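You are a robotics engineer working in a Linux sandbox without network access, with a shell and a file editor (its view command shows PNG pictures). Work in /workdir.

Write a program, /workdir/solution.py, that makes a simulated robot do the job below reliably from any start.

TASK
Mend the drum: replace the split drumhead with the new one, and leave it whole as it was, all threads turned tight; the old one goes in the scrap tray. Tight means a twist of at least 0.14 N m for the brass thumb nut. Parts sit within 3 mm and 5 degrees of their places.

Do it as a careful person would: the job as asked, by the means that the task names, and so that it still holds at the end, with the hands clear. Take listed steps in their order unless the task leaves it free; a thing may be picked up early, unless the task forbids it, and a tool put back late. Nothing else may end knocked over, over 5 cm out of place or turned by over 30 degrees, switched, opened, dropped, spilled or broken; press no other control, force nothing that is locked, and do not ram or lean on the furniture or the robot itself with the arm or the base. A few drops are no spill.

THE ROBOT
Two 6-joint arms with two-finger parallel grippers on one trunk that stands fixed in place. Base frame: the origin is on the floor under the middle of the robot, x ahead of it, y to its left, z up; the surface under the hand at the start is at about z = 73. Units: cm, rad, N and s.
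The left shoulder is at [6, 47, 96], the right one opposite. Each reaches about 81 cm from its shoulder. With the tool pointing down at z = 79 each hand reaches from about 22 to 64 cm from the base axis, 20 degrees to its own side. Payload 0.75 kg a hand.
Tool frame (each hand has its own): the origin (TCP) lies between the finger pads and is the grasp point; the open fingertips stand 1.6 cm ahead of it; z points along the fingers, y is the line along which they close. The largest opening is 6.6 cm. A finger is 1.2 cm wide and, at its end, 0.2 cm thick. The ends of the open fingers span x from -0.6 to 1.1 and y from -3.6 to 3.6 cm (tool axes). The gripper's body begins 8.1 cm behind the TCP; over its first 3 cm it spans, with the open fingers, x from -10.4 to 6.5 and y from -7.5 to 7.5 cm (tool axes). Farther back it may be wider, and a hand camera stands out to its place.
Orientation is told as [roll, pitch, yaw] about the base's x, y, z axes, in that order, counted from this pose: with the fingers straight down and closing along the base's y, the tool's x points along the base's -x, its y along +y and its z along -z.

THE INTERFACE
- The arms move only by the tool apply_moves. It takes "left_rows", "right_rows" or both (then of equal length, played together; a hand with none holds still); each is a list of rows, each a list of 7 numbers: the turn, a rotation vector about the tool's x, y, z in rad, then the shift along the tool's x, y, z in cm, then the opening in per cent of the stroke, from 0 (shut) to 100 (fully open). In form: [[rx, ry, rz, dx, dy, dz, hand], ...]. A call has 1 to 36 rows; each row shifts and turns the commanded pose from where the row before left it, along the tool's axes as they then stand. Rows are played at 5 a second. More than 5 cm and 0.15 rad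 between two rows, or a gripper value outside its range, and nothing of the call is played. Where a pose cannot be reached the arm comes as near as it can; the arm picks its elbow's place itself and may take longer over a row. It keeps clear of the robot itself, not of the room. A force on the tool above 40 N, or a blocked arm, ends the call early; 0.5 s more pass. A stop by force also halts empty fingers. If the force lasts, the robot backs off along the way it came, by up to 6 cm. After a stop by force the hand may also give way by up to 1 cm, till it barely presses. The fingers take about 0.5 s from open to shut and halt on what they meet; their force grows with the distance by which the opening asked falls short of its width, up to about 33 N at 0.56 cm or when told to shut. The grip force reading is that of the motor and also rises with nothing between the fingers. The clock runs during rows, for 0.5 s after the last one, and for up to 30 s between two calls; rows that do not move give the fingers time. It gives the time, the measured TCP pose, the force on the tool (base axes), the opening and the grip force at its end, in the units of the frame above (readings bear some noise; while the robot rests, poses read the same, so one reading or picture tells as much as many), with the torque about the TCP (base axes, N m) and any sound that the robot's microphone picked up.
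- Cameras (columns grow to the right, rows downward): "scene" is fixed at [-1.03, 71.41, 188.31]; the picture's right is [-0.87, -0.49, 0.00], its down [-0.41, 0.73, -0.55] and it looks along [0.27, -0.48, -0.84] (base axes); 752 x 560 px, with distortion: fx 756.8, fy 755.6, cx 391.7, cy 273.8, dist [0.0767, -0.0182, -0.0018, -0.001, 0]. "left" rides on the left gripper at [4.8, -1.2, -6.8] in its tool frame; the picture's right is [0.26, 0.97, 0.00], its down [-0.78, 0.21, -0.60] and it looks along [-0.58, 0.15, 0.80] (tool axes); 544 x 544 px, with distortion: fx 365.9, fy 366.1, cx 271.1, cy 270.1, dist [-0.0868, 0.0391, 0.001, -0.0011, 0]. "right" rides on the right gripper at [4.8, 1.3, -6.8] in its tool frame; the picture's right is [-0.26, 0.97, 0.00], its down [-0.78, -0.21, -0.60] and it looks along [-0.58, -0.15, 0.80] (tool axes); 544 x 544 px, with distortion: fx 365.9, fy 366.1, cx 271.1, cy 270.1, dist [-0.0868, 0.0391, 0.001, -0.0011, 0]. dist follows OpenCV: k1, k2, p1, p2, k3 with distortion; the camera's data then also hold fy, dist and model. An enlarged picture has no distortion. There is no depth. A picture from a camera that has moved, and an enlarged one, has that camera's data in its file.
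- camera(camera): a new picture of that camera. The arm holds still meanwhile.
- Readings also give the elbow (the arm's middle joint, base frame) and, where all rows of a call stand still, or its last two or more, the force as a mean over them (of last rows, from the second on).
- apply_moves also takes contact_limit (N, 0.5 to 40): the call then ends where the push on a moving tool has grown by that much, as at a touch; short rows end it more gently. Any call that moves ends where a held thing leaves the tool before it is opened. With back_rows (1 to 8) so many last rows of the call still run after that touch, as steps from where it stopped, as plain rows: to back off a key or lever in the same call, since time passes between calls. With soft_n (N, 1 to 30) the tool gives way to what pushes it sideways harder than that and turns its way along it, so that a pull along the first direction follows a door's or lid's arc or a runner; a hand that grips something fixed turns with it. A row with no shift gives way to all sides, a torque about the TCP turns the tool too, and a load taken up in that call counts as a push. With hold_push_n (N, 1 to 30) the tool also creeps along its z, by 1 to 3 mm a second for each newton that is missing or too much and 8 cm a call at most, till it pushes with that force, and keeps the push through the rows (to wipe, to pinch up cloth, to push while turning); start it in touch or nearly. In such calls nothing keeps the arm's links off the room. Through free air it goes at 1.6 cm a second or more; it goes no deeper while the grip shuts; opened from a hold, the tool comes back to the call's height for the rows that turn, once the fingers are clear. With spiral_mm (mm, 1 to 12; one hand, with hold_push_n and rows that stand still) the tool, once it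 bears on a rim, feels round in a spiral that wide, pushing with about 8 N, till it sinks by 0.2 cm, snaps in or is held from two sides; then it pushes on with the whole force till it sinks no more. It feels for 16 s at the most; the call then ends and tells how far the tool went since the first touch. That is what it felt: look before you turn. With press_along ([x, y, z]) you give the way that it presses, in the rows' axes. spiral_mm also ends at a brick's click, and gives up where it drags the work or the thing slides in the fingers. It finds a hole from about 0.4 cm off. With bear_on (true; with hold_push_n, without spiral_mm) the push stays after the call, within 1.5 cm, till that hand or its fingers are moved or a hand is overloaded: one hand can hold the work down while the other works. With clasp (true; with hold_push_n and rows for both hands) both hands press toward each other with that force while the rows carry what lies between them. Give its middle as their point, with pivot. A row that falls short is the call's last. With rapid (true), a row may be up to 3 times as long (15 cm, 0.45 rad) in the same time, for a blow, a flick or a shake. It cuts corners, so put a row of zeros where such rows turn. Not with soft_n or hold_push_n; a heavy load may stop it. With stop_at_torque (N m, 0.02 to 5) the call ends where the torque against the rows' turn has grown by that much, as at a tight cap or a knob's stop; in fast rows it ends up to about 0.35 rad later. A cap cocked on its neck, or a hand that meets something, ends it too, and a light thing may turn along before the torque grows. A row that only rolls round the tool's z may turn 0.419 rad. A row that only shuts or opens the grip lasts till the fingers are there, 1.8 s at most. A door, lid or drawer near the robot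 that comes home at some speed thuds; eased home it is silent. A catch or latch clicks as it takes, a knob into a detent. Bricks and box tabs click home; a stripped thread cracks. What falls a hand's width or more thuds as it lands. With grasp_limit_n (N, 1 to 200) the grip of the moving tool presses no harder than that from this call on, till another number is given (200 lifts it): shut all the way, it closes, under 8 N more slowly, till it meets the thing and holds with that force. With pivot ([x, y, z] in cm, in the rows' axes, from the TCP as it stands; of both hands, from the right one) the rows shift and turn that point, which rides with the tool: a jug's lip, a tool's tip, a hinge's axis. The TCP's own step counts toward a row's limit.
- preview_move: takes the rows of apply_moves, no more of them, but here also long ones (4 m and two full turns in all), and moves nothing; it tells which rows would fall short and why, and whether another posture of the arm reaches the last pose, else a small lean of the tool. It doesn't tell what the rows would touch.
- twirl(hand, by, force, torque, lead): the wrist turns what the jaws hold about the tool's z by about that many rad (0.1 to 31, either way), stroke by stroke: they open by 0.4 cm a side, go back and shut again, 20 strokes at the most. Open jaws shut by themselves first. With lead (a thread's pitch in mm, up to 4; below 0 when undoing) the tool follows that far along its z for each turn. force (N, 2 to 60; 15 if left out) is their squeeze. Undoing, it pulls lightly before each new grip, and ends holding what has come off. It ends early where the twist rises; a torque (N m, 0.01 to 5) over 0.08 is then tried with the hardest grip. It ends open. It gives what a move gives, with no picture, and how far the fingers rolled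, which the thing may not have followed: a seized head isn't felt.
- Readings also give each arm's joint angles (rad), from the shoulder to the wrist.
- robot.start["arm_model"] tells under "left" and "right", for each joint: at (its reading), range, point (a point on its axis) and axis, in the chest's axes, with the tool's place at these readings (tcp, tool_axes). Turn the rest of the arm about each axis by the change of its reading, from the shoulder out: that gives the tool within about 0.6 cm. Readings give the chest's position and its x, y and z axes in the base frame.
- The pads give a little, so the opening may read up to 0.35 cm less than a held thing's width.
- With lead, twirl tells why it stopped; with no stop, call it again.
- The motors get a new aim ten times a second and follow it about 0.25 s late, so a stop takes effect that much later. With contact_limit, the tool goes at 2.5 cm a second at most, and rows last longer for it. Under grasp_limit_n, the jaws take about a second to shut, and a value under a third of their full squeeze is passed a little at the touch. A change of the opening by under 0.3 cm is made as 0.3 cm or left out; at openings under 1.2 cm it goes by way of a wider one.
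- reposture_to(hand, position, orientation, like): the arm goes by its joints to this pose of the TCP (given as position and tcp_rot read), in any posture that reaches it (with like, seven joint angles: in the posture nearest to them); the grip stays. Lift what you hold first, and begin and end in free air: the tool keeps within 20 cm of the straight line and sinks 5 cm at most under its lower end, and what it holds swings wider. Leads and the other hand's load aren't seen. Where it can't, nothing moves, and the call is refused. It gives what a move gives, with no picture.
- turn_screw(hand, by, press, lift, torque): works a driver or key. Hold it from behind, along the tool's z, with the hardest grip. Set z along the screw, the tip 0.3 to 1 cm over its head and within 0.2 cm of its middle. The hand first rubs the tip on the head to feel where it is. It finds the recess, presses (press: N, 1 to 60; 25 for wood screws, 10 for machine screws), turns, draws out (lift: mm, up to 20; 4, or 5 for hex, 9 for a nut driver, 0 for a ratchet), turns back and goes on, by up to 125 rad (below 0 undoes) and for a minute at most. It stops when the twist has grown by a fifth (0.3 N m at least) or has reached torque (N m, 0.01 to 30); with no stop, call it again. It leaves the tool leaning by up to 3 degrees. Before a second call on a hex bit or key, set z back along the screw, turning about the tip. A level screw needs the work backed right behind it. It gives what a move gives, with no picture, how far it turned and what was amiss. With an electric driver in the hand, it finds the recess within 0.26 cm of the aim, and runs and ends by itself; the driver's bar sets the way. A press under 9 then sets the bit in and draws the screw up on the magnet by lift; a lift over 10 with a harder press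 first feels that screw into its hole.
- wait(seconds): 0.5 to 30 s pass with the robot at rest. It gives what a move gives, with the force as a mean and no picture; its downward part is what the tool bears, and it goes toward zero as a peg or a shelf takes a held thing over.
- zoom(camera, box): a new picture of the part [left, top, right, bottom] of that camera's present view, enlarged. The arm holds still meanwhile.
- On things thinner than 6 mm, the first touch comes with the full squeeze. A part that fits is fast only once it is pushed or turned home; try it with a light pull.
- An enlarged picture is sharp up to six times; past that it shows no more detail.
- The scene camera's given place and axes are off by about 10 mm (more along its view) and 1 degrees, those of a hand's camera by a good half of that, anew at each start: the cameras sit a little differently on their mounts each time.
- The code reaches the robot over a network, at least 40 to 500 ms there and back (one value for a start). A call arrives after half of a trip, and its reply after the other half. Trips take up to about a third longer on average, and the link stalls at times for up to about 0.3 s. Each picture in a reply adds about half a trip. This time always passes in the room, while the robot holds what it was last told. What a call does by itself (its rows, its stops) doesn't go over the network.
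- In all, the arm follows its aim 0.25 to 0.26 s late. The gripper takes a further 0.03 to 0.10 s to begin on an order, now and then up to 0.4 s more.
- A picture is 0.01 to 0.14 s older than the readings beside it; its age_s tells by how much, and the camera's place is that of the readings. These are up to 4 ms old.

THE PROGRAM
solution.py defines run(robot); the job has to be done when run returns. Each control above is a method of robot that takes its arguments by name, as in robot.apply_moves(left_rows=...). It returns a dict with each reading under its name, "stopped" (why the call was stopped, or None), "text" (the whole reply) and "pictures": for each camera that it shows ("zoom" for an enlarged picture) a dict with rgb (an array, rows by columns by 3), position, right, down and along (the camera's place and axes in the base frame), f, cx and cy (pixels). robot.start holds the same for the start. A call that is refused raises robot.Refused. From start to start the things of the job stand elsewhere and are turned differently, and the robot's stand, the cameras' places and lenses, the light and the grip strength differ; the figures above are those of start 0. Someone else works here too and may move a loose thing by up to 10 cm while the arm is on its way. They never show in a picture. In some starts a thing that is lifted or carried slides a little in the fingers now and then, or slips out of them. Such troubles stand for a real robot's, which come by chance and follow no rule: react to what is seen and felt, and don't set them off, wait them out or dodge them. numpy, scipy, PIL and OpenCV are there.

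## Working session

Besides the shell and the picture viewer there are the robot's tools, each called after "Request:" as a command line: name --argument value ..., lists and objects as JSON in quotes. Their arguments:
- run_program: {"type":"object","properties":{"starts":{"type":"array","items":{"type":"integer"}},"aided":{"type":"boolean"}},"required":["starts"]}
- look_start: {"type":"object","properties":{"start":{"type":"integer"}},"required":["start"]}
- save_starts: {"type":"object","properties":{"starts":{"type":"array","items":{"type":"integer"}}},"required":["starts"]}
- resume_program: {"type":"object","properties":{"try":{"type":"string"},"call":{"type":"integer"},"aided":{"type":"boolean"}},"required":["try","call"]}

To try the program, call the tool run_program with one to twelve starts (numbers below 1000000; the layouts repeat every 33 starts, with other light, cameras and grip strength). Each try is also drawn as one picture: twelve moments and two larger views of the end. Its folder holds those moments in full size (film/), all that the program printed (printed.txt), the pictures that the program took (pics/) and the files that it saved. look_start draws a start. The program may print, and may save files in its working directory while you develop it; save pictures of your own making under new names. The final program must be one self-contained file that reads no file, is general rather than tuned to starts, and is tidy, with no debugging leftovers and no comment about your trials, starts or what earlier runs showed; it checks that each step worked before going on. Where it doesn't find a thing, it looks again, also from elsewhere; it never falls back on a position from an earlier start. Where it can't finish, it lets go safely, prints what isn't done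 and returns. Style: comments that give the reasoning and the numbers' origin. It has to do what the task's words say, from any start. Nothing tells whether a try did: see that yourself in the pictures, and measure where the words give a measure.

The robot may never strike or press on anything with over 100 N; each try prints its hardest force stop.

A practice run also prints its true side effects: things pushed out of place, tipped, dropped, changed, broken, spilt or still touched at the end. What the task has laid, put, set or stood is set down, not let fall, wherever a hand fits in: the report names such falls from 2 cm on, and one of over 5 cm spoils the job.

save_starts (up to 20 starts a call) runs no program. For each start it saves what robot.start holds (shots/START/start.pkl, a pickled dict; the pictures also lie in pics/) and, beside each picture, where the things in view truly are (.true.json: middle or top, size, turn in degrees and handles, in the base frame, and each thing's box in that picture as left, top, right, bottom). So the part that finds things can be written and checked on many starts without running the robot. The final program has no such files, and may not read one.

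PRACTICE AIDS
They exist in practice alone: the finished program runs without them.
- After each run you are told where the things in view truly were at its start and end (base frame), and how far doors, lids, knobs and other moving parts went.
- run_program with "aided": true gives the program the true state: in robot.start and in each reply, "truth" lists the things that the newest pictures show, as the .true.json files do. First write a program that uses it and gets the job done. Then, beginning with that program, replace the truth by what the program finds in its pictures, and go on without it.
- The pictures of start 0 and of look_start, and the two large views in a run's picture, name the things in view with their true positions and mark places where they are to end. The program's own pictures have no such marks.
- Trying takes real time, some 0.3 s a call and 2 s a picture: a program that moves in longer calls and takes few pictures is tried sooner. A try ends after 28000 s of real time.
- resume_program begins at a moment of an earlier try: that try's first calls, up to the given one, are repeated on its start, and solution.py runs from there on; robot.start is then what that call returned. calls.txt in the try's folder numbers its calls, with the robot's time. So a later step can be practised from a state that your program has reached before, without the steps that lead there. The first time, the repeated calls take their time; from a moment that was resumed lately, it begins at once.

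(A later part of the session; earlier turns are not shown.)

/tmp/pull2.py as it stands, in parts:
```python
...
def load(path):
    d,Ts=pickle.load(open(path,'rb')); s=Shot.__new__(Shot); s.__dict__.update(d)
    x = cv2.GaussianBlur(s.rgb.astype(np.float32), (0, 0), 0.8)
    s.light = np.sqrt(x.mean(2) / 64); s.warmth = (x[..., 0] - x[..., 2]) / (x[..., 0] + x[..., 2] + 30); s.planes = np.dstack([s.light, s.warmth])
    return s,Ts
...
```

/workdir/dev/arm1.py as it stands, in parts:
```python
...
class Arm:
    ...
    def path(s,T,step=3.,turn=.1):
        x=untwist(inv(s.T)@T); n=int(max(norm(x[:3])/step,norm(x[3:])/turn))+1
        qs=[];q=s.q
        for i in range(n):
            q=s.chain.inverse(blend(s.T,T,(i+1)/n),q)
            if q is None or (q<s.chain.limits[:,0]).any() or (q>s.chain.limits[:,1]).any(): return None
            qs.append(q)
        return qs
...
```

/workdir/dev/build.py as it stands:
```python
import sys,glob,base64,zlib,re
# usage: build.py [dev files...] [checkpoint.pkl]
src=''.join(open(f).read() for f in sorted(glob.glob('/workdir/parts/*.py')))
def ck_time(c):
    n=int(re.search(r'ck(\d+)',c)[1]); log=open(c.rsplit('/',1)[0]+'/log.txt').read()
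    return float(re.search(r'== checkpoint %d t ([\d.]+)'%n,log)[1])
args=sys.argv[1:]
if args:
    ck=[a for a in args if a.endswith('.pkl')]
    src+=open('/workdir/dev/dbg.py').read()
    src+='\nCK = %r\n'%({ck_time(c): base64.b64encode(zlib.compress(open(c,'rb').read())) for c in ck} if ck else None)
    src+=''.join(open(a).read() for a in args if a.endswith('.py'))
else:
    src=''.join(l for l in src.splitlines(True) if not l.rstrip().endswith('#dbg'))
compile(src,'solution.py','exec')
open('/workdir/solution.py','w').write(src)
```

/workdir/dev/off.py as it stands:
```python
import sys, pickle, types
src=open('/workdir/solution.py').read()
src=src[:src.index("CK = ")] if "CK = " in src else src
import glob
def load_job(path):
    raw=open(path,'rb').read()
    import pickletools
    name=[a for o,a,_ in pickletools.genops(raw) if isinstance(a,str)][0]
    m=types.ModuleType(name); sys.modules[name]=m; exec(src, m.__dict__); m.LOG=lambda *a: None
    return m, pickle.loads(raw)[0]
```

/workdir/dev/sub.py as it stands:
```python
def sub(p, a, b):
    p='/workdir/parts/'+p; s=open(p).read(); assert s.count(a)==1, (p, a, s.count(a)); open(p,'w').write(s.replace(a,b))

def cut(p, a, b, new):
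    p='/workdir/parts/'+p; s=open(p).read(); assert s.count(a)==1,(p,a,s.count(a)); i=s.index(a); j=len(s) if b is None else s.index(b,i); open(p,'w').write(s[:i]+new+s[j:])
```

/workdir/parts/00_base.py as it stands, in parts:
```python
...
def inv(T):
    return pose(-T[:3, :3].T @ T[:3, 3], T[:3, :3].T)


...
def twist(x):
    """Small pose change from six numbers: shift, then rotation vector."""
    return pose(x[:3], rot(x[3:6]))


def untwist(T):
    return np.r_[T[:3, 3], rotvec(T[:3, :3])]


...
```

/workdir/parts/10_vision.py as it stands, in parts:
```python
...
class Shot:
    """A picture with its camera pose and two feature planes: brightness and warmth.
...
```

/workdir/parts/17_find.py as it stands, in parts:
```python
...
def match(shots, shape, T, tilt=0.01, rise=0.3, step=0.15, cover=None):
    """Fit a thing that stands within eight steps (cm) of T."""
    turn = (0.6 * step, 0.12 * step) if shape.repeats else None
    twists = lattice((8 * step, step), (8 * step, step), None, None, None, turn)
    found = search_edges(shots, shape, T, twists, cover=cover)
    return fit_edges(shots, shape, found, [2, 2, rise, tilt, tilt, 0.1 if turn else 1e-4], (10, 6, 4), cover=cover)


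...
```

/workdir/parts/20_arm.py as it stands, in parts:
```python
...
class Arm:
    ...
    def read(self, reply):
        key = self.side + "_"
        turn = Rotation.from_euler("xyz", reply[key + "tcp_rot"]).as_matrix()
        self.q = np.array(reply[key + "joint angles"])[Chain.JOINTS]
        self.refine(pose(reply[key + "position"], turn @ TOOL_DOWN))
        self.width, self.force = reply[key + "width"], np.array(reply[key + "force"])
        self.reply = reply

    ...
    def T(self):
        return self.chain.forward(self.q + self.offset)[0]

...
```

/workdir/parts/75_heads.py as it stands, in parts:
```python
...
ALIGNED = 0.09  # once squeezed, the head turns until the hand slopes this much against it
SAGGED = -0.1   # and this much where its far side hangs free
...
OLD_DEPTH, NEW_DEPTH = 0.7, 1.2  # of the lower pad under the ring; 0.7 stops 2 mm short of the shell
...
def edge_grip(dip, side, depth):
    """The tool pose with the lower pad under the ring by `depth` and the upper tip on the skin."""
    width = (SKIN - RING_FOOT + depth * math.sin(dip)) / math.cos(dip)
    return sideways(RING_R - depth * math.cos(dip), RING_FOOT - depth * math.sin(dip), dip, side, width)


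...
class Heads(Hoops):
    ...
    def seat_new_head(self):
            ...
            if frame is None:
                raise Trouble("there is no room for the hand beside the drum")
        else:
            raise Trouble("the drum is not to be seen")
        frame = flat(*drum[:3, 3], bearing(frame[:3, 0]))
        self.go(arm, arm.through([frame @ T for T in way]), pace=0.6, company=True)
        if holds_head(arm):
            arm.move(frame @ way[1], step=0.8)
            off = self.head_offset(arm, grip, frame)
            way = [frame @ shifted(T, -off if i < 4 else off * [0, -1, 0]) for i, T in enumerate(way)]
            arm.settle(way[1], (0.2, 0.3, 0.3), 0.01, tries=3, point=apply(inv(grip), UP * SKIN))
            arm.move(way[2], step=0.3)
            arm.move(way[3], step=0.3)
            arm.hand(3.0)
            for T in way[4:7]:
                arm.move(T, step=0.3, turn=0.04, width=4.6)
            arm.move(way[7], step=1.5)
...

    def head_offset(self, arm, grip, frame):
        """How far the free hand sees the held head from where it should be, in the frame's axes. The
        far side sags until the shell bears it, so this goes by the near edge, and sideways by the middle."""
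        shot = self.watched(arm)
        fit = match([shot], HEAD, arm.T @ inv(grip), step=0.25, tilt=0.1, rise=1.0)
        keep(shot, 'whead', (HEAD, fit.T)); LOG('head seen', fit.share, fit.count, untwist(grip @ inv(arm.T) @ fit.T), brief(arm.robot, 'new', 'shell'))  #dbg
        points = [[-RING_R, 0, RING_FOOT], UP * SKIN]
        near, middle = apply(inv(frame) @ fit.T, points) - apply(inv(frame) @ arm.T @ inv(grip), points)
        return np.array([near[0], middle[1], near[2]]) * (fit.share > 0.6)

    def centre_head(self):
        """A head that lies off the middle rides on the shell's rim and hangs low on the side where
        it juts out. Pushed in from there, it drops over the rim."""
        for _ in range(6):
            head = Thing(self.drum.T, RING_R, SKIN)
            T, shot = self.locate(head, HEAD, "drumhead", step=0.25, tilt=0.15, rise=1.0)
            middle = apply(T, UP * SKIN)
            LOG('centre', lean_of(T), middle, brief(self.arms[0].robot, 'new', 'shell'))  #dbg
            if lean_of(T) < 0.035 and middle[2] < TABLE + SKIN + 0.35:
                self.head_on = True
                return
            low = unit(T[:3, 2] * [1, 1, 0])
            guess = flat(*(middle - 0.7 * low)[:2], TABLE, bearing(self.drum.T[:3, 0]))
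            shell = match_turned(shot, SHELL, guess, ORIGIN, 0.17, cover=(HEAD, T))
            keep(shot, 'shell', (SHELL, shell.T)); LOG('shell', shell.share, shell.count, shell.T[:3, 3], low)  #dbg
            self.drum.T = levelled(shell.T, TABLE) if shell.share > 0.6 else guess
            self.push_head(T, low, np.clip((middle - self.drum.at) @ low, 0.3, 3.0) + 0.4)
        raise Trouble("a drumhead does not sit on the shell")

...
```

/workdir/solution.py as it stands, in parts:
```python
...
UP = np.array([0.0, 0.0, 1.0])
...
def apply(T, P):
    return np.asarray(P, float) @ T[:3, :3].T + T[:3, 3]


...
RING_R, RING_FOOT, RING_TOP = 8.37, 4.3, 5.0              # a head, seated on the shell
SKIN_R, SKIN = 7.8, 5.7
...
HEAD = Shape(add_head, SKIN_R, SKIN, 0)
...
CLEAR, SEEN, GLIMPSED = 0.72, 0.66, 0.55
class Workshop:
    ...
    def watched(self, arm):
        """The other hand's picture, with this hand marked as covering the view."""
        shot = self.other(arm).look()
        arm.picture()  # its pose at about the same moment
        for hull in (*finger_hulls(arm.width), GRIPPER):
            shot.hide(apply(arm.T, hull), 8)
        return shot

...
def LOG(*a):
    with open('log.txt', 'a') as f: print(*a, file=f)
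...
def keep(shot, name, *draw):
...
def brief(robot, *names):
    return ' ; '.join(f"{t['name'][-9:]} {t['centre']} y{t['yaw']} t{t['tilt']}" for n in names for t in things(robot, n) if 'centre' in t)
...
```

```bash
cd /workdir; for d in runs/06[0-8]_start*; do grep -H -A6 "head seen" $d/log.txt 2>/dev/null | python3 -c "
import sys,re
L=sys.stdin.read()
for m in re.finditer(r'runs/(\S+?)/log.txt:\[\d+\] head seen (\S+) (\d+) \[(.*?)\]',L):
    print(m[1], round(float(m[2]),2), m[3], [round(float(x),2) for x in m[4].split()[:3]], end=' ')
"; grep -m1 "^centre" $d/log.txt 2>/dev/null | cut -c1-12; done | grep start | sort -k2 -n | awk 'NR<=22 || NR%6==0'; ls runs/068_start92/ | head -30
```

```text
067_start78 0.6 119 [-0.93, 0.76, -0.27] centre 0.011
064_start74 0.62 204 [0.62, 0.26, 0.55] centre 0.100
067_start96 0.67 170 [-0.54, 1.87, 0.28] centre 0.144
068_start92 0.67 112 [-0.89, 2.05, 0.52] centre 0.093
063_start59 0.68 221 [-1.06, 1.39, -0.18] centre 0.127
063_start67 0.73 95 [-0.71, 1.01, -0.01] centre 0.005
065_start82 0.73 113 [-0.67, 1.17, -0.12] centre 0.001
067_start86 0.88 137 [-1.33, 0.1, -1.02] centre 0.002
065_start86 0.89 106 [-0.97, -0.19, -0.56] centre 0.001
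065_start83 0.91 127 [-1.3, -0.2, -1.01] centre 0.000
067_start99 0.91 112 [-1.02, 0.26, -0.77] centre 0.004
063_start62 0.92 154 [-1.21, 0.31, -0.92] centre 0.004
064_start70 0.92 131 [-1.0, 0.24, -0.82] centre 0.007
062_start46 0.93 135 [-0.95, 0.56, -0.83] centre 0.002
064_start72 0.93 110 [-0.95, 0.1, -0.82] centre 0.006
064_start73 0.93 113 [-0.94, 0.16, -0.59] centre 0.005
063_start60 0.94 123 [-1.11, -0.05, -0.79] centre 0.006
064_start78 0.94 127 [-1.18, 0.32, -0.85] centre 0.009
065_start80 0.94 134 [-1.04, 0.15, -0.73] centre 0.002
065_start81 0.94 132 [-1.26, -0.2, -0.82] centre 0.005
065_start90 0.94 139 [-0.9, 0.15, -0.66] centre 0.006
065_start85 0.95 130 [-1.32, 0.01, -0.95] centre 0.002
063_start64 0.96 144 [-1.31, 0.08, -0.99] centre 0.003
063_start61 0.97 113 [-1.03, 0.21, -0.66] centre 0.002
067_start94 0.97 107 [-1.32, -0.04, -1.06] centre 0.006
065_start91 0.98 157 [-1.04, 0.24, -0.74] centre 0.006
calls.txt
ck0616.pkl
film
film.png
k001_drum.jpg
k001_drum.pkl
k002_drum.jpg
k002_drum.pkl
k003_close.jpg
k003_close.pkl
k004_drum.jpg
k004_drum.pkl
k005_drum.jpg
k005_drum.pkl
k006_drum.jpg
k006_drum.pkl
k007_close.jpg
k007_close.pkl
k008_tray.jpg
k008_tray.pkl
k009_drum.jpg
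k009_drum.pkl
k010_close.jpg
k010_close.pkl
k011_deep.jpg
k011_deep.pkl
k012_lifted.jpg
k012_lifted.pkl
k013_oldhead.jpg
k013_oldhead.pkl
```

```bash
cd /workdir; ls runs/067_start96/*whead* runs/067_start78/*whead*; python3 -c "
import cv2,glob,numpy as np
fs=[glob.glob('runs/%s/*whead.jpg'%r)[0] for r in ('068_start92','067_start96','067_start78','067_start94')]
ims=[cv2.resize(cv2.imread(f),(544,544)) for f in fs]
cv2.imwrite('/tmp/a.png',np.vstack([np.hstack(ims[:2]),np.hstack(ims[2:])]))"; cat parts/17_find.py; grep -n "def keep" -A22 dev/*.py | head -50
```

```text
runs/067_start78/k104_newhead.jpg
runs/067_start78/k104_newhead.pkl
runs/067_start78/k108_whead.jpg
runs/067_start78/k108_whead.pkl
runs/067_start96/k108_newhead.jpg
runs/067_start96/k108_newhead.pkl
runs/067_start96/k112_whead.jpg
runs/067_start96/k112_whead.pkl


# ---------------------------------------------------------------- finding things on the table

CELL = 0.5
GRID_X, GRID_Y = np.arange(14, 84, CELL), np.arange(-90, 90, CELL)
GRID = np.stack(np.meshgrid(GRID_X, GRID_Y, indexing="ij"), -1)


def top_view(shot, image, z, fineness=1):
    """An image of the shot laid on the level plane at height z, and where that is in view."""
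    xs, ys = (a[0] + CELL * ((np.arange(len(a) * fineness) + 0.5) / fineness - 0.5) for a in (GRID_X, GRID_Y))
    X = apply(inv(shot.T), np.stack([*np.meshgrid(xs, ys, indexing="ij"), np.full((len(xs), len(ys)), z)], -1))
    uv = shot.project(X)
    return cv2.remap(image, uv.astype(np.float32), None, cv2.INTER_LINEAR), shot.shows(uv) & (X[..., 2] > 3)


def edge_directions(shot, z):
    """Edges in the top view as complex numbers with the angle doubled, so that sides don't count."""
    planes, seen = top_view(shot, shot.planes * np.float32([1, 1.5]), z, 3)
    g = (cv2.Sobel(planes, -1, 0, 1) + 1j * cv2.Sobel(planes, -1, 1, 0)) / 8
    field = (g * g).sum(-1)
    field *= cv2.erode(seen.astype(np.uint8), np.ones((3, 3))) / (np.abs(field) + 0.03 ** 2)
    return field.reshape(len(GRID_X), 3, len(GRID_Y), 3).mean((1, 3))


def rim_pattern(shape, yaw):
    """The edge directions that the shape's rim makes, with half a centimetre of tolerance."""
    a = np.arange(-32, 33) * CELL
    w = (a[:, None] + 1j * a) * np.exp(-1j * yaw)
    if shape.repeats == 4:
        size, direction = np.maximum(abs(w.real), abs(w.imag)), np.sign(abs(w.real) - abs(w.imag))
    else:
        size, direction = abs(w), w * w / (abs(w) ** 2 + 1e-9)
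    return np.exp(-0.5 * ((size - shape.rim) / 0.5) ** 2) * direction * np.exp(2j * yaw)


def candidates(shot, shape, near, allowed, count=3):
    """Level poses at the height of `near`, in the allowed cells, where a rim like the shape's shows."""
    field = edge_directions(shot, near[2, 3] + shape.height)
    yaws = np.arange(0, math.pi / 2, 0.1) if shape.repeats == 4 else [0.0]
    votes = np.stack([sum(cv2.filter2D(part(field), -1, part(rim_pattern(shape, yaw)), borderType=cv2.BORDER_CONSTANT)
                          for part in (np.real, np.imag)) for yaw in yaws])
    votes *= allowed
    for _ in range(count):
        k, i, j = np.unravel_index(votes.argmax(), votes.shape)
        if votes[k, i, j] < 10:  # a whole rim gives about a hundred
            return
        yield flat(*GRID[i, j], near[2, 3], yaws[k])
        votes *= np.linalg.norm(GRID - GRID[i, j], axis=-1) > 3


def turned_like(T, other, repeats):
    """Of the poses that look the same as T, the one turned most like `other`."""
    turn = bearing((inv(other) @ T)[:3, 0])
    return T @ flat(0, 0, 0, (wrap(turn, 2 * math.pi / repeats) if repeats else 0) - turn)


def match(shots, shape, T, tilt=0.01, rise=0.3, step=0.15, cover=None):
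    """Fit a thing that stands within eight steps (cm) of T."""
    turn = (0.6 * step, 0.12 * step) if shape.repeats else None
    twists = lattice((8 * step, step), (8 * step, step), None, None, None, turn)
    found = search_edges(shots, shape, T, twists, cover=cover)
    return fit_edges(shots, shape, found, [2, 2, rise, tilt, tilt, 0.1 if turn else 1e-4], (10, 6, 4), cover=cover)


def match_turned(shot, shape, T, pivot, swing, **looseness):
    """Like `match`, for a thing that may also have turned by `swing` about a point of its own."""
    best = Fit(T)
    for turn in sorted(np.arange(-int(swing / 0.08), int(swing / 0.08) + 1) * 0.08, key=abs):
        fit = match([shot], shape, T @ flat(*pivot, turn) @ pose(-pivot), **looseness)
        if fit.share > best.share + 0.02:
            best = fit
        if best.share > 0.88:  # a fit that is off by an ear's width stays under 0.75
            break
    return best


def find(shot, shape, near, within, others=(), **looseness):
    """The best fit of the shape within so far of the pose `near`, and clear of the other things."""
    best, allowed = Fit(near), np.linalg.norm(GRID - near[:2, 3], axis=-1) < within
    for thing in others:
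        allowed &= thing.gap(GRID) > 0
    for T in candidates(shot, shape, near, allowed):
        yaws = bearing(near[:3, 0]) + np.arange(-3, 3) * math.pi / 18 if shape.repeats == 6 else [0.0]
        for yaw in yaws:
            fit = match([shot], shape, T @ flat(0, 0, 0, yaw), **looseness)
            if fit.count > 60 and fit.share > best.share:
                best = fit
    best.T = turned_like(best.T, near, shape.repeats)
    if shape.turns and best.count and norm((best.T - near)[:2, 3]) > 4:  # moved that far, it may be turned too
        fits = [fit_edges([shot], shape, best.T @ flat(0, 0, 0, turn), [0.1] * 3 + [0.005] * 3, (4,))
                for turn in (0, *shape.turns)]
        best = max(fits, key=lambda fit: fit.share + 0.06 * (fit is fits[0]))
    return best


def bare_table(shots):
    """The grid cells that any shot shows in the table's colour."""
    bare = np.zeros(GRID.shape[:2], bool)
    for shot in shots:
        colour, seen = top_view(shot, cv2.blur(shot.rgb.astype(np.float32), (3, 3)), TABLE)
        r, g, b = np.moveaxis(colour, -1, 0)
        tint = np.dstack([r - b, 2 * g - r - b]) / (r + g + b + 1)[..., None]
        warm = seen & (tint[..., 0] > 0.06) & (r > 40)
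        if warm.sum() > 500:
            bare |= warm & (np.abs(tint - np.median(tint[warm], 0)).max(-1) < 0.035)
    return cv2.morphologyEx(bare.astype(np.uint8), cv2.MORPH_OPEN, np.ones((3, 3))) > 0
dev/dbg.py:23:def keep(shot, name, *draw):
dev/dbg.py-24-    NP[0] += 1
dev/dbg.py-25-    k = 1
dev/dbg.py-26-    im = shot.rgb[:, :, ::-1].copy()
dev/dbg.py-27-    for outline, T in draw:
dev/dbg.py-28-        for u in edge_samples(shot, outline, T)[0]:
dev/dbg.py-29-            im[int(round(u[1])), int(round(u[0]))] = (0, 255, 0)
dev/dbg.py-30-    name = name.replace(' ', '')
dev/dbg.py-31-    cv2.imwrite(f'k{NP[0]:03d}_{name}.jpg', im, [cv2.IMWRITE_JPEG_QUALITY, 93])
dev/dbg.py-32-    d = {a: b for a, b in shot.__dict__.items() if a not in ('light', 'warmth', 'planes')}
dev/dbg.py-33-    pickle.dump((d, [T for _, T in draw]), open(f'k{NP[0]:03d}_{name}.pkl', 'wb'))
dev/dbg.py-34-    with open('log.txt', 'a') as f: f.write(f'[{NP[0]}] ')
dev/dbg.py-35-def things(robot, name):
dev/dbg.py-36-    return [t for t in (robot.truth or []) if name in t['name']]
dev/dbg.py-37-def brief(robot, *names):
dev/dbg.py-38-    return ' ; '.join(f"{t['name'][-9:]} {t['centre']} y{t['yaw']} t{t['tilt']}" for n in names for t in things(robot, n) if 'centre' in t)
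dev/dbg.py-39-import types, base64, zlib
dev/dbg.py-40-def _register():
dev/dbg.py-41-    m = types.ModuleType(__name__); m.__dict__.update(globals()); sys.modules[__name__] = m
dev/dbg.py-42-def near_truth(robot, name, T):
dev/dbg.py-43-    t = [t for t in things(robot, name) if 'centre' in t]
dev/dbg.py-44-    t = min(t, key=lambda t: norm(np.array(t['centre'][:2]) - T[:2, 3])) if t else None
dev/dbg.py-45-    return t and f"{t['centre']} y{t['yaw']} t{t['tilt']}"
```

View /tmp/a.png

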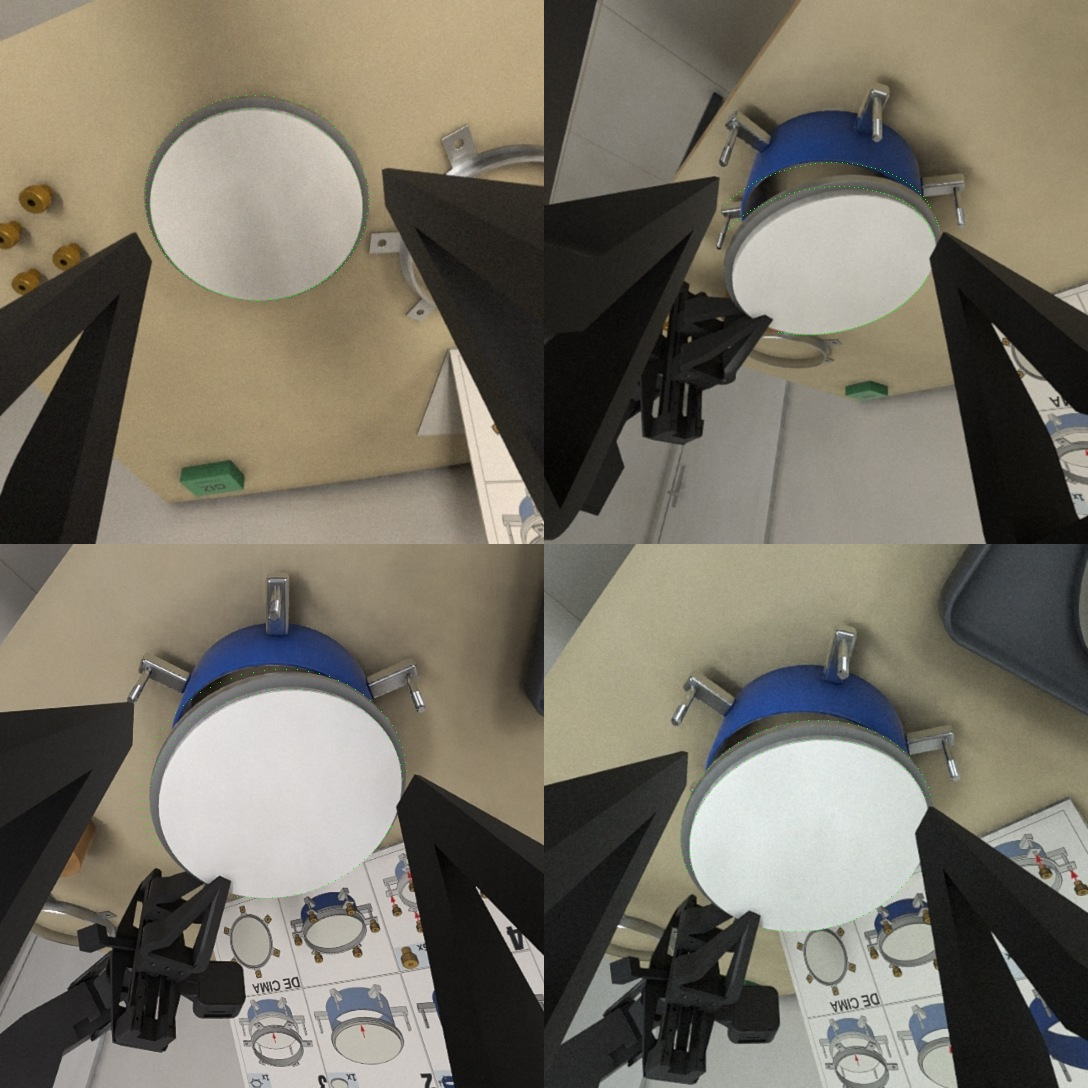

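```bash
cd /workdir; python3 dev/build.py dev/none.py; sed -n '/^class Shot/,/^def /p' parts/10_vision.py | head -40; grep -n "def load_shot\|def shot_of" -r dev /tmp/*.py | head -3; cat > /tmp/wh.py <<'EOF'
exec(open('/workdir/dev/off.py').read())
import numpy as np, re, os
m=types.ModuleType('sol'); exec(src,m.__dict__); m.LOG=lambda *a:None
def shot_of(p):
    d,Ts=pickle.load(open(p,'rb'))
    s=m.Shot(dict(rgb=d['rgb'],position=d['T'][:3,3],right=d['T'][:3,0],down=d['T'][:3,1],along=d['T'][:3,2],f=d['fx'] if 'fx' in d else d['f'],cx=d.get('cx',0),cy=d.get('cy',0)))
    s.__dict__.update(d); return s,Ts
for d in sorted(glob.glob('runs/06[0-8]_start*')):
    if not os.path.exists(d+'/log.txt'): continue
    for g in re.finditer(r'\[(\d+)\] head seen (\S+) (\d+) \[(.*?)\]',open(d+'/log.txt').read()):
        shot,(T,)=shot_of(f'{d}/k{int(g[1]):03d}_whead.pkl')
        x=np.array([float(v) for v in g[4].split()]); guess=T@m.inv(m.twist(x))
        tool=guess@m.edge_grip(m.ALIGNED,1,m.NEW_DEPTH)
        out=[]
        for dip in (m.ALIGNED,0,m.SAGGED,-0.2):
            f=m.match([shot],m.HEAD,tool@m.inv(m.edge_grip(dip,1,m.NEW_DEPTH)),step=0.25,tilt=0.1,rise=1.0)
            o=m.untwist(m.inv(guess)@f.T); out.append(f'{f.share:.2f} {o[1]:+.1f} {o[4]:+.2f}')
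        print(d[5:],' | '.join(out))
EOF
python3 /tmp/wh.py
```

```text
class Shot:
    """A picture with its camera pose and two feature planes: brightness and warmth.

    Warmth, (R - B) / (R + B), hardly depends on shading: brass is about 0.42, the table
    0.13, steel and the new head 0, the shell -0.3.
    """

    def __init__(self, picture):
        self.rgb = picture["rgb"]
        self.height, self.width = self.rgb.shape[:2]
        self.focal = np.array([picture["f"], picture.get("fy", picture["f"])])
        self.centre = np.array([picture["cx"], picture["cy"]])
        self.lens = np.array(picture.get("dist", np.zeros(5)), float)
        axes = np.array([picture["right"], picture["down"], picture["along"]]).T
        self.T = pose(picture["position"], Rotation.from_matrix(axes).as_matrix())
        x = cv2.GaussianBlur(self.rgb.astype(np.float32), (0, 0), 0.8)
        self.light = np.sqrt(x.mean(2) / 64)
        self.warmth = (x[..., 0] - x[..., 2]) / (x[..., 0] + x[..., 2] + 30)
        self.planes = np.dstack([self.light, self.warmth])
        self.hidden = np.zeros((self.height, self.width), np.uint8)

    def project(self, X):
        """Pixels of points in the camera's frame."""
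        n = np.clip(X[..., :2] / np.maximum(X[..., 2:], 0.5), -1.5, 1.5)
        x, y = n[..., 0], n[..., 1]
        k1, k2, p1, p2 = self.lens[:4]
        r = x * x + y * y
        g = 1 + r * (k1 + k2 * r)
        return np.stack([x * g + 2 * p1 * x * y + p2 * (r + 2 * x * x),
                         y * g + p1 * (r + 2 * y * y) + 2 * p2 * x * y], -1) * self.focal + self.centre

    def on_plane(self, uv, z):
        """Where the rays of these pixels meet the level plane at height z."""
        K = np.array([[self.focal[0], 0, self.centre[0]], [0, self.focal[1], self.centre[1]], [0, 0, 1]])
        n = cv2.undistortPoints(np.asarray(uv, float).reshape(-1, 1, 2), K, self.lens)[:, 0]
        rays = np.c_[n, np.ones(len(n))] @ self.T[:3, :3].T
        return self.T[:3, 3] + rays * ((z - self.T[2, 3]) / np.minimum(rays[:, 2:], -1e-3))

    def shows(self, uv):
        i = np.round(uv).astype(int)Traceback (most recent call last):
  File "/tmp/wh.py", line 11, in <module>
    shot,(T,)=shot_of(f'{d}/k{int(g[1]):03d}_whead.pkl')
              ~~~~~~~^^^^^^^^^^^^^^^^^^^^^^^^^^^^^^^^^^^
  File "/tmp/wh.py", line 6, in shot_of
    s=m.Shot(dict(rgb=d['rgb'],position=d['T'][:3,3],right=d['T'][:3,0],down=d['T'][:3,1],along=d['T'][:3,2],f=d['fx'] if 'fx' in d else d['f'],cx=d.get('cx',0),cy=d.get('cy',0)))
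                                                                                                                                         ~^^^^^
KeyError: 'f'
```

```bash
cd /workdir; sed -i "s/f=d\['fx'\] if 'fx' in d else d\['f'\]/f=1/" /tmp/wh.py; python3 /tmp/wh.py
```

```text
062_start46 0.93 +0.6 +0.08 | 0.93 +0.6 +0.08 | 0.92 +0.6 +0.08 | 0.67 +0.4 +0.16
063_start57 0.97 +0.5 +0.12 | 0.97 +0.5 +0.12 | 0.98 +0.5 +0.12 | 0.98 +0.5 +0.12
063_start58 0.96 -0.1 +0.09 | 0.96 -0.1 +0.09 | 0.96 -0.1 +0.09 | 0.96 -0.1 +0.09
063_start59 0.68 +1.4 +0.06 | 0.96 +0.3 +0.11 | 0.96 +0.3 +0.11 | 0.96 +0.2 +0.11
063_start60 0.93 -0.0 +0.10 | 0.96 -0.1 +0.11 | 0.95 -0.1 +0.11 | 0.96 -0.1 +0.11
063_start61 0.97 +0.2 +0.09 | 0.97 +0.2 +0.09 | 0.97 +0.2 +0.09 | 0.96 +0.2 +0.09
063_start62 0.92 +0.3 +0.11 | 0.91 +0.3 +0.12 | 0.91 +0.3 +0.12 | 0.91 +0.3 +0.12
063_start64 0.95 +0.1 +0.12 | 0.96 +0.1 +0.12 | 0.96 +0.1 +0.12 | 0.97 +0.1 +0.13
063_start65 0.97 +0.1 +0.11 | 0.97 +0.1 +0.11 | 0.97 +0.1 +0.11 | 0.98 +0.1 +0.11
063_start66 0.98 -0.1 +0.08 | 0.98 -0.1 +0.09 | 0.98 -0.1 +0.09 | 0.99 -0.1 +0.09
063_start67 0.74 +1.0 +0.03 | 0.97 +0.2 +0.08 | 0.96 +0.2 +0.08 | 0.98 +0.1 +0.08
063_start68 0.96 -0.1 +0.12 | 0.96 -0.1 +0.12 | 0.96 -0.1 +0.12 | 0.96 -0.1 +0.12
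064_start63 0.97 +0.2 +0.08 | 0.97 +0.2 +0.09 | 0.97 +0.2 +0.09 | 0.98 +0.2 +0.09
064_start69 0.97 +0.4 +0.07 | 0.97 +0.4 +0.07 | 0.96 +0.4 +0.07 | 0.96 +0.4 +0.07
064_start70 0.92 +0.2 +0.08 | 0.91 +0.2 +0.08 | 0.92 +0.2 +0.08 | 0.68 +0.3 +0.15
064_start71 0.96 +0.1 +0.07 | 0.96 +0.1 +0.07 | 0.96 +0.1 +0.07 | 0.96 +0.1 +0.07
064_start72 0.94 +0.1 +0.07 | 0.92 +0.1 +0.07 | 0.95 +0.1 +0.07 | 0.94 +0.1 +0.08
064_start73 0.93 +0.2 +0.09 | 0.93 +0.2 +0.09 | 0.93 +0.2 +0.09 | 0.94 +0.2 +0.09
064_start74 0.60 +0.3 -0.02 | 0.96 +0.1 +0.14 | 0.96 +0.1 +0.14 | 0.95 +0.1 +0.14
064_start75 1.00 +0.1 +0.09 | 1.00 +0.1 +0.09 | 1.00 +0.1 +0.09 | 0.99 +0.1 +0.09
064_start76 0.98 +0.2 +0.11 | 0.98 +0.2 +0.11 | 0.98 +0.2 +0.12 | 0.98 +0.2 +0.12
064_start77 0.97 +0.3 +0.12 | 0.97 +0.3 +0.12 | 0.97 +0.3 +0.12 | 0.97 +0.3 +0.12
064_start78 0.94 +0.3 +0.12 | 0.94 +0.3 +0.12 | 0.94 +0.3 +0.12 | 0.93 +0.3 +0.12
064_start79 0.99 -0.0 +0.09 | 0.99 -0.0 +0.09 | 0.99 -0.0 +0.09 | 0.99 +0.0 +0.09
065_start80 0.94 +0.2 +0.10 | 0.95 +0.1 +0.10 | 0.95 +0.1 +0.10 | 0.94 +0.1 +0.10
065_start81 0.94 -0.2 +0.13 | 0.94 -0.2 +0.13 | 0.94 -0.2 +0.13 | 0.95 -0.2 +0.14
065_start82 0.74 +1.2 +0.04 | 0.96 +0.4 +0.09 | 0.96 +0.4 +0.09 | 0.96 +0.4 +0.09
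065_start83 0.91 -0.2 +0.11 | 0.91 -0.2 +0.11 | 0.91 -0.2 +0.12 | 0.91 -0.2 +0.12
065_start84 0.98 +0.0 +0.12 | 0.98 -0.0 +0.12 | 0.98 -0.0 +0.12 | 0.98 -0.0 +0.12
065_start85 0.95 +0.0 +0.12 | 0.95 +0.0 +0.12 | 0.94 +0.0 +0.12 | 0.94 -0.0 +0.13
065_start86 0.89 -0.2 +0.08 | 0.89 -0.2 +0.08 | 0.89 -0.2 +0.08 | 0.91 -0.2 +0.09
065_start88 0.96 +0.2 +0.08 | 0.96 +0.2 +0.08 | 0.97 +0.2 +0.08 | 0.99 +0.2 +0.08
065_start89 0.97 +0.2 +0.12 | 0.96 +0.2 +0.12 | 0.96 +0.2 +0.12 | 0.96 +0.2 +0.12
065_start90 0.94 +0.1 +0.08 | 0.94 +0.1 +0.08 | 0.94 +0.1 +0.08 | 0.94 +0.1 +0.08
065_start91 0.98 +0.2 +0.09 | 0.99 +0.2 +0.09 | 0.99 +0.2 +0.09 | 0.98 +0.2 +0.09
067_start73 0.97 -0.0 +0.08 | 0.97 -0.0 +0.08 | 0.97 -0.0 +0.08 | 0.97 -0.0 +0.08
067_start78 0.61 +0.8 +0.08 | 0.98 +0.1 +0.12 | 0.98 +0.1 +0.12 | 0.98 +0.1 +0.12
067_start86 0.88 +0.1 +0.12 | 0.89 +0.1 +0.12 | 0.89 +0.1 +0.13 | 0.89 +0.1 +0.13
067_start87 0.99 +0.4 +0.08 | 0.99 +0.4 +0.08 | 0.99 +0.4 +0.08 | 0.98 +0.4 +0.08
067_start93 1.00 +0.5 +0.09 | 1.00 +0.5 +0.09 | 1.00 +0.5 +0.09 | 1.00 +0.5 +0.09
067_start94 0.97 -0.0 +0.12 | 0.97 -0.0 +0.12 | 0.97 -0.0 +0.12 | 0.97 -0.0 +0.12
067_start95 0.97 +0.4 +0.10 | 0.97 +0.4 +0.10 | 0.96 +0.4 +0.10 | 0.95 +0.4 +0.11
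067_start96 0.67 +1.9 +0.03 | 0.97 -0.2 +0.10 | 0.98 -0.2 +0.10 | 0.98 -0.3 +0.10
067_start97 0.96 -0.0 +0.09 | 0.97 -0.0 +0.09 | 0.97 -0.0 +0.09 | 0.97 -0.0 +0.09
067_start98 1.00 -0.3 +0.19 | 1.00 -0.3 +0.19 | 1.00 -0.3 +0.19 | 1.00 -0.3 +0.19
067_start99 0.91 +0.3 +0.08 | 0.91 +0.2 +0.08 | 0.91 +0.2 +0.09 | 0.90 +0.2 +0.09
068_start92 0.67 +2.0 +0.06 | 0.98 -0.0 +0.13 | 0.99 -0.0 +0.13 | 0.67 -0.5 +0.25
```

```bash
cd /workdir; cat > /tmp/e3.py <<'EOF'
exec(open('/workdir/dev/sub.py').read())
cut('75_heads.py', '    def head_offset(', '    def centre_head(', '''    def head_offset(self, arm, side, frame):
        """How far the free hand sees the held head from where it should be, in the frame's axes. The
        far side sags until the shell bears it, so this goes by the near edge, and sideways by the middle.
        Several sags are tried, since from a wrong one the fit settles on the shell's rim below."""
        shot = self.watched(arm)
        held = [arm.T @ inv(edge_grip(dip, side, NEW_DEPTH)) for dip in (ALIGNED, 0.0, SAGGED)]
        fit = max((match([shot], HEAD, T, step=0.25, tilt=0.1, rise=1.0) for T in held), key=lambda fit: fit.share)
        keep(shot, 'whead', (HEAD, fit.T)); LOG('head seen', fit.share, fit.count, untwist(inv(held[0]) @ fit.T), brief(arm.robot, 'new', 'shell'))  #dbg
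        points = [[-RING_R, 0, RING_FOOT], UP * SKIN]
        near, middle = apply(inv(frame) @ fit.T, points) - apply(inv(frame) @ held[0], points)
        return np.array([near[0], middle[1], near[2]]) * (fit.share > CLEAR)

''')
sub('75_heads.py', 'off = self.head_offset(arm, grip, frame)', 'off = self.head_offset(arm, side, frame)')
EOF
python3 /tmp/e3.py; python3 dev/build.py; python3 dev/lint.py; grep -n "LOG\|keep(\|brief\|truth\|checkpoint\|TRIM\|Rec(" solution.py | head; wc solution.py; python3 -c "
import importlib.util as u; s=u.spec_from_file_location('s','solution.py'); m=u.module_from_spec(s); s.loader.exec_module(m); print(m.run)"; cp solution.py /tmp/prod_v3.py
```

```text
undefined set()
unused {'run'}
unknown attrs set()
long lines []
  2705  17532 132819 solution.py
<function run at 0x7f89cc8109a0>
```

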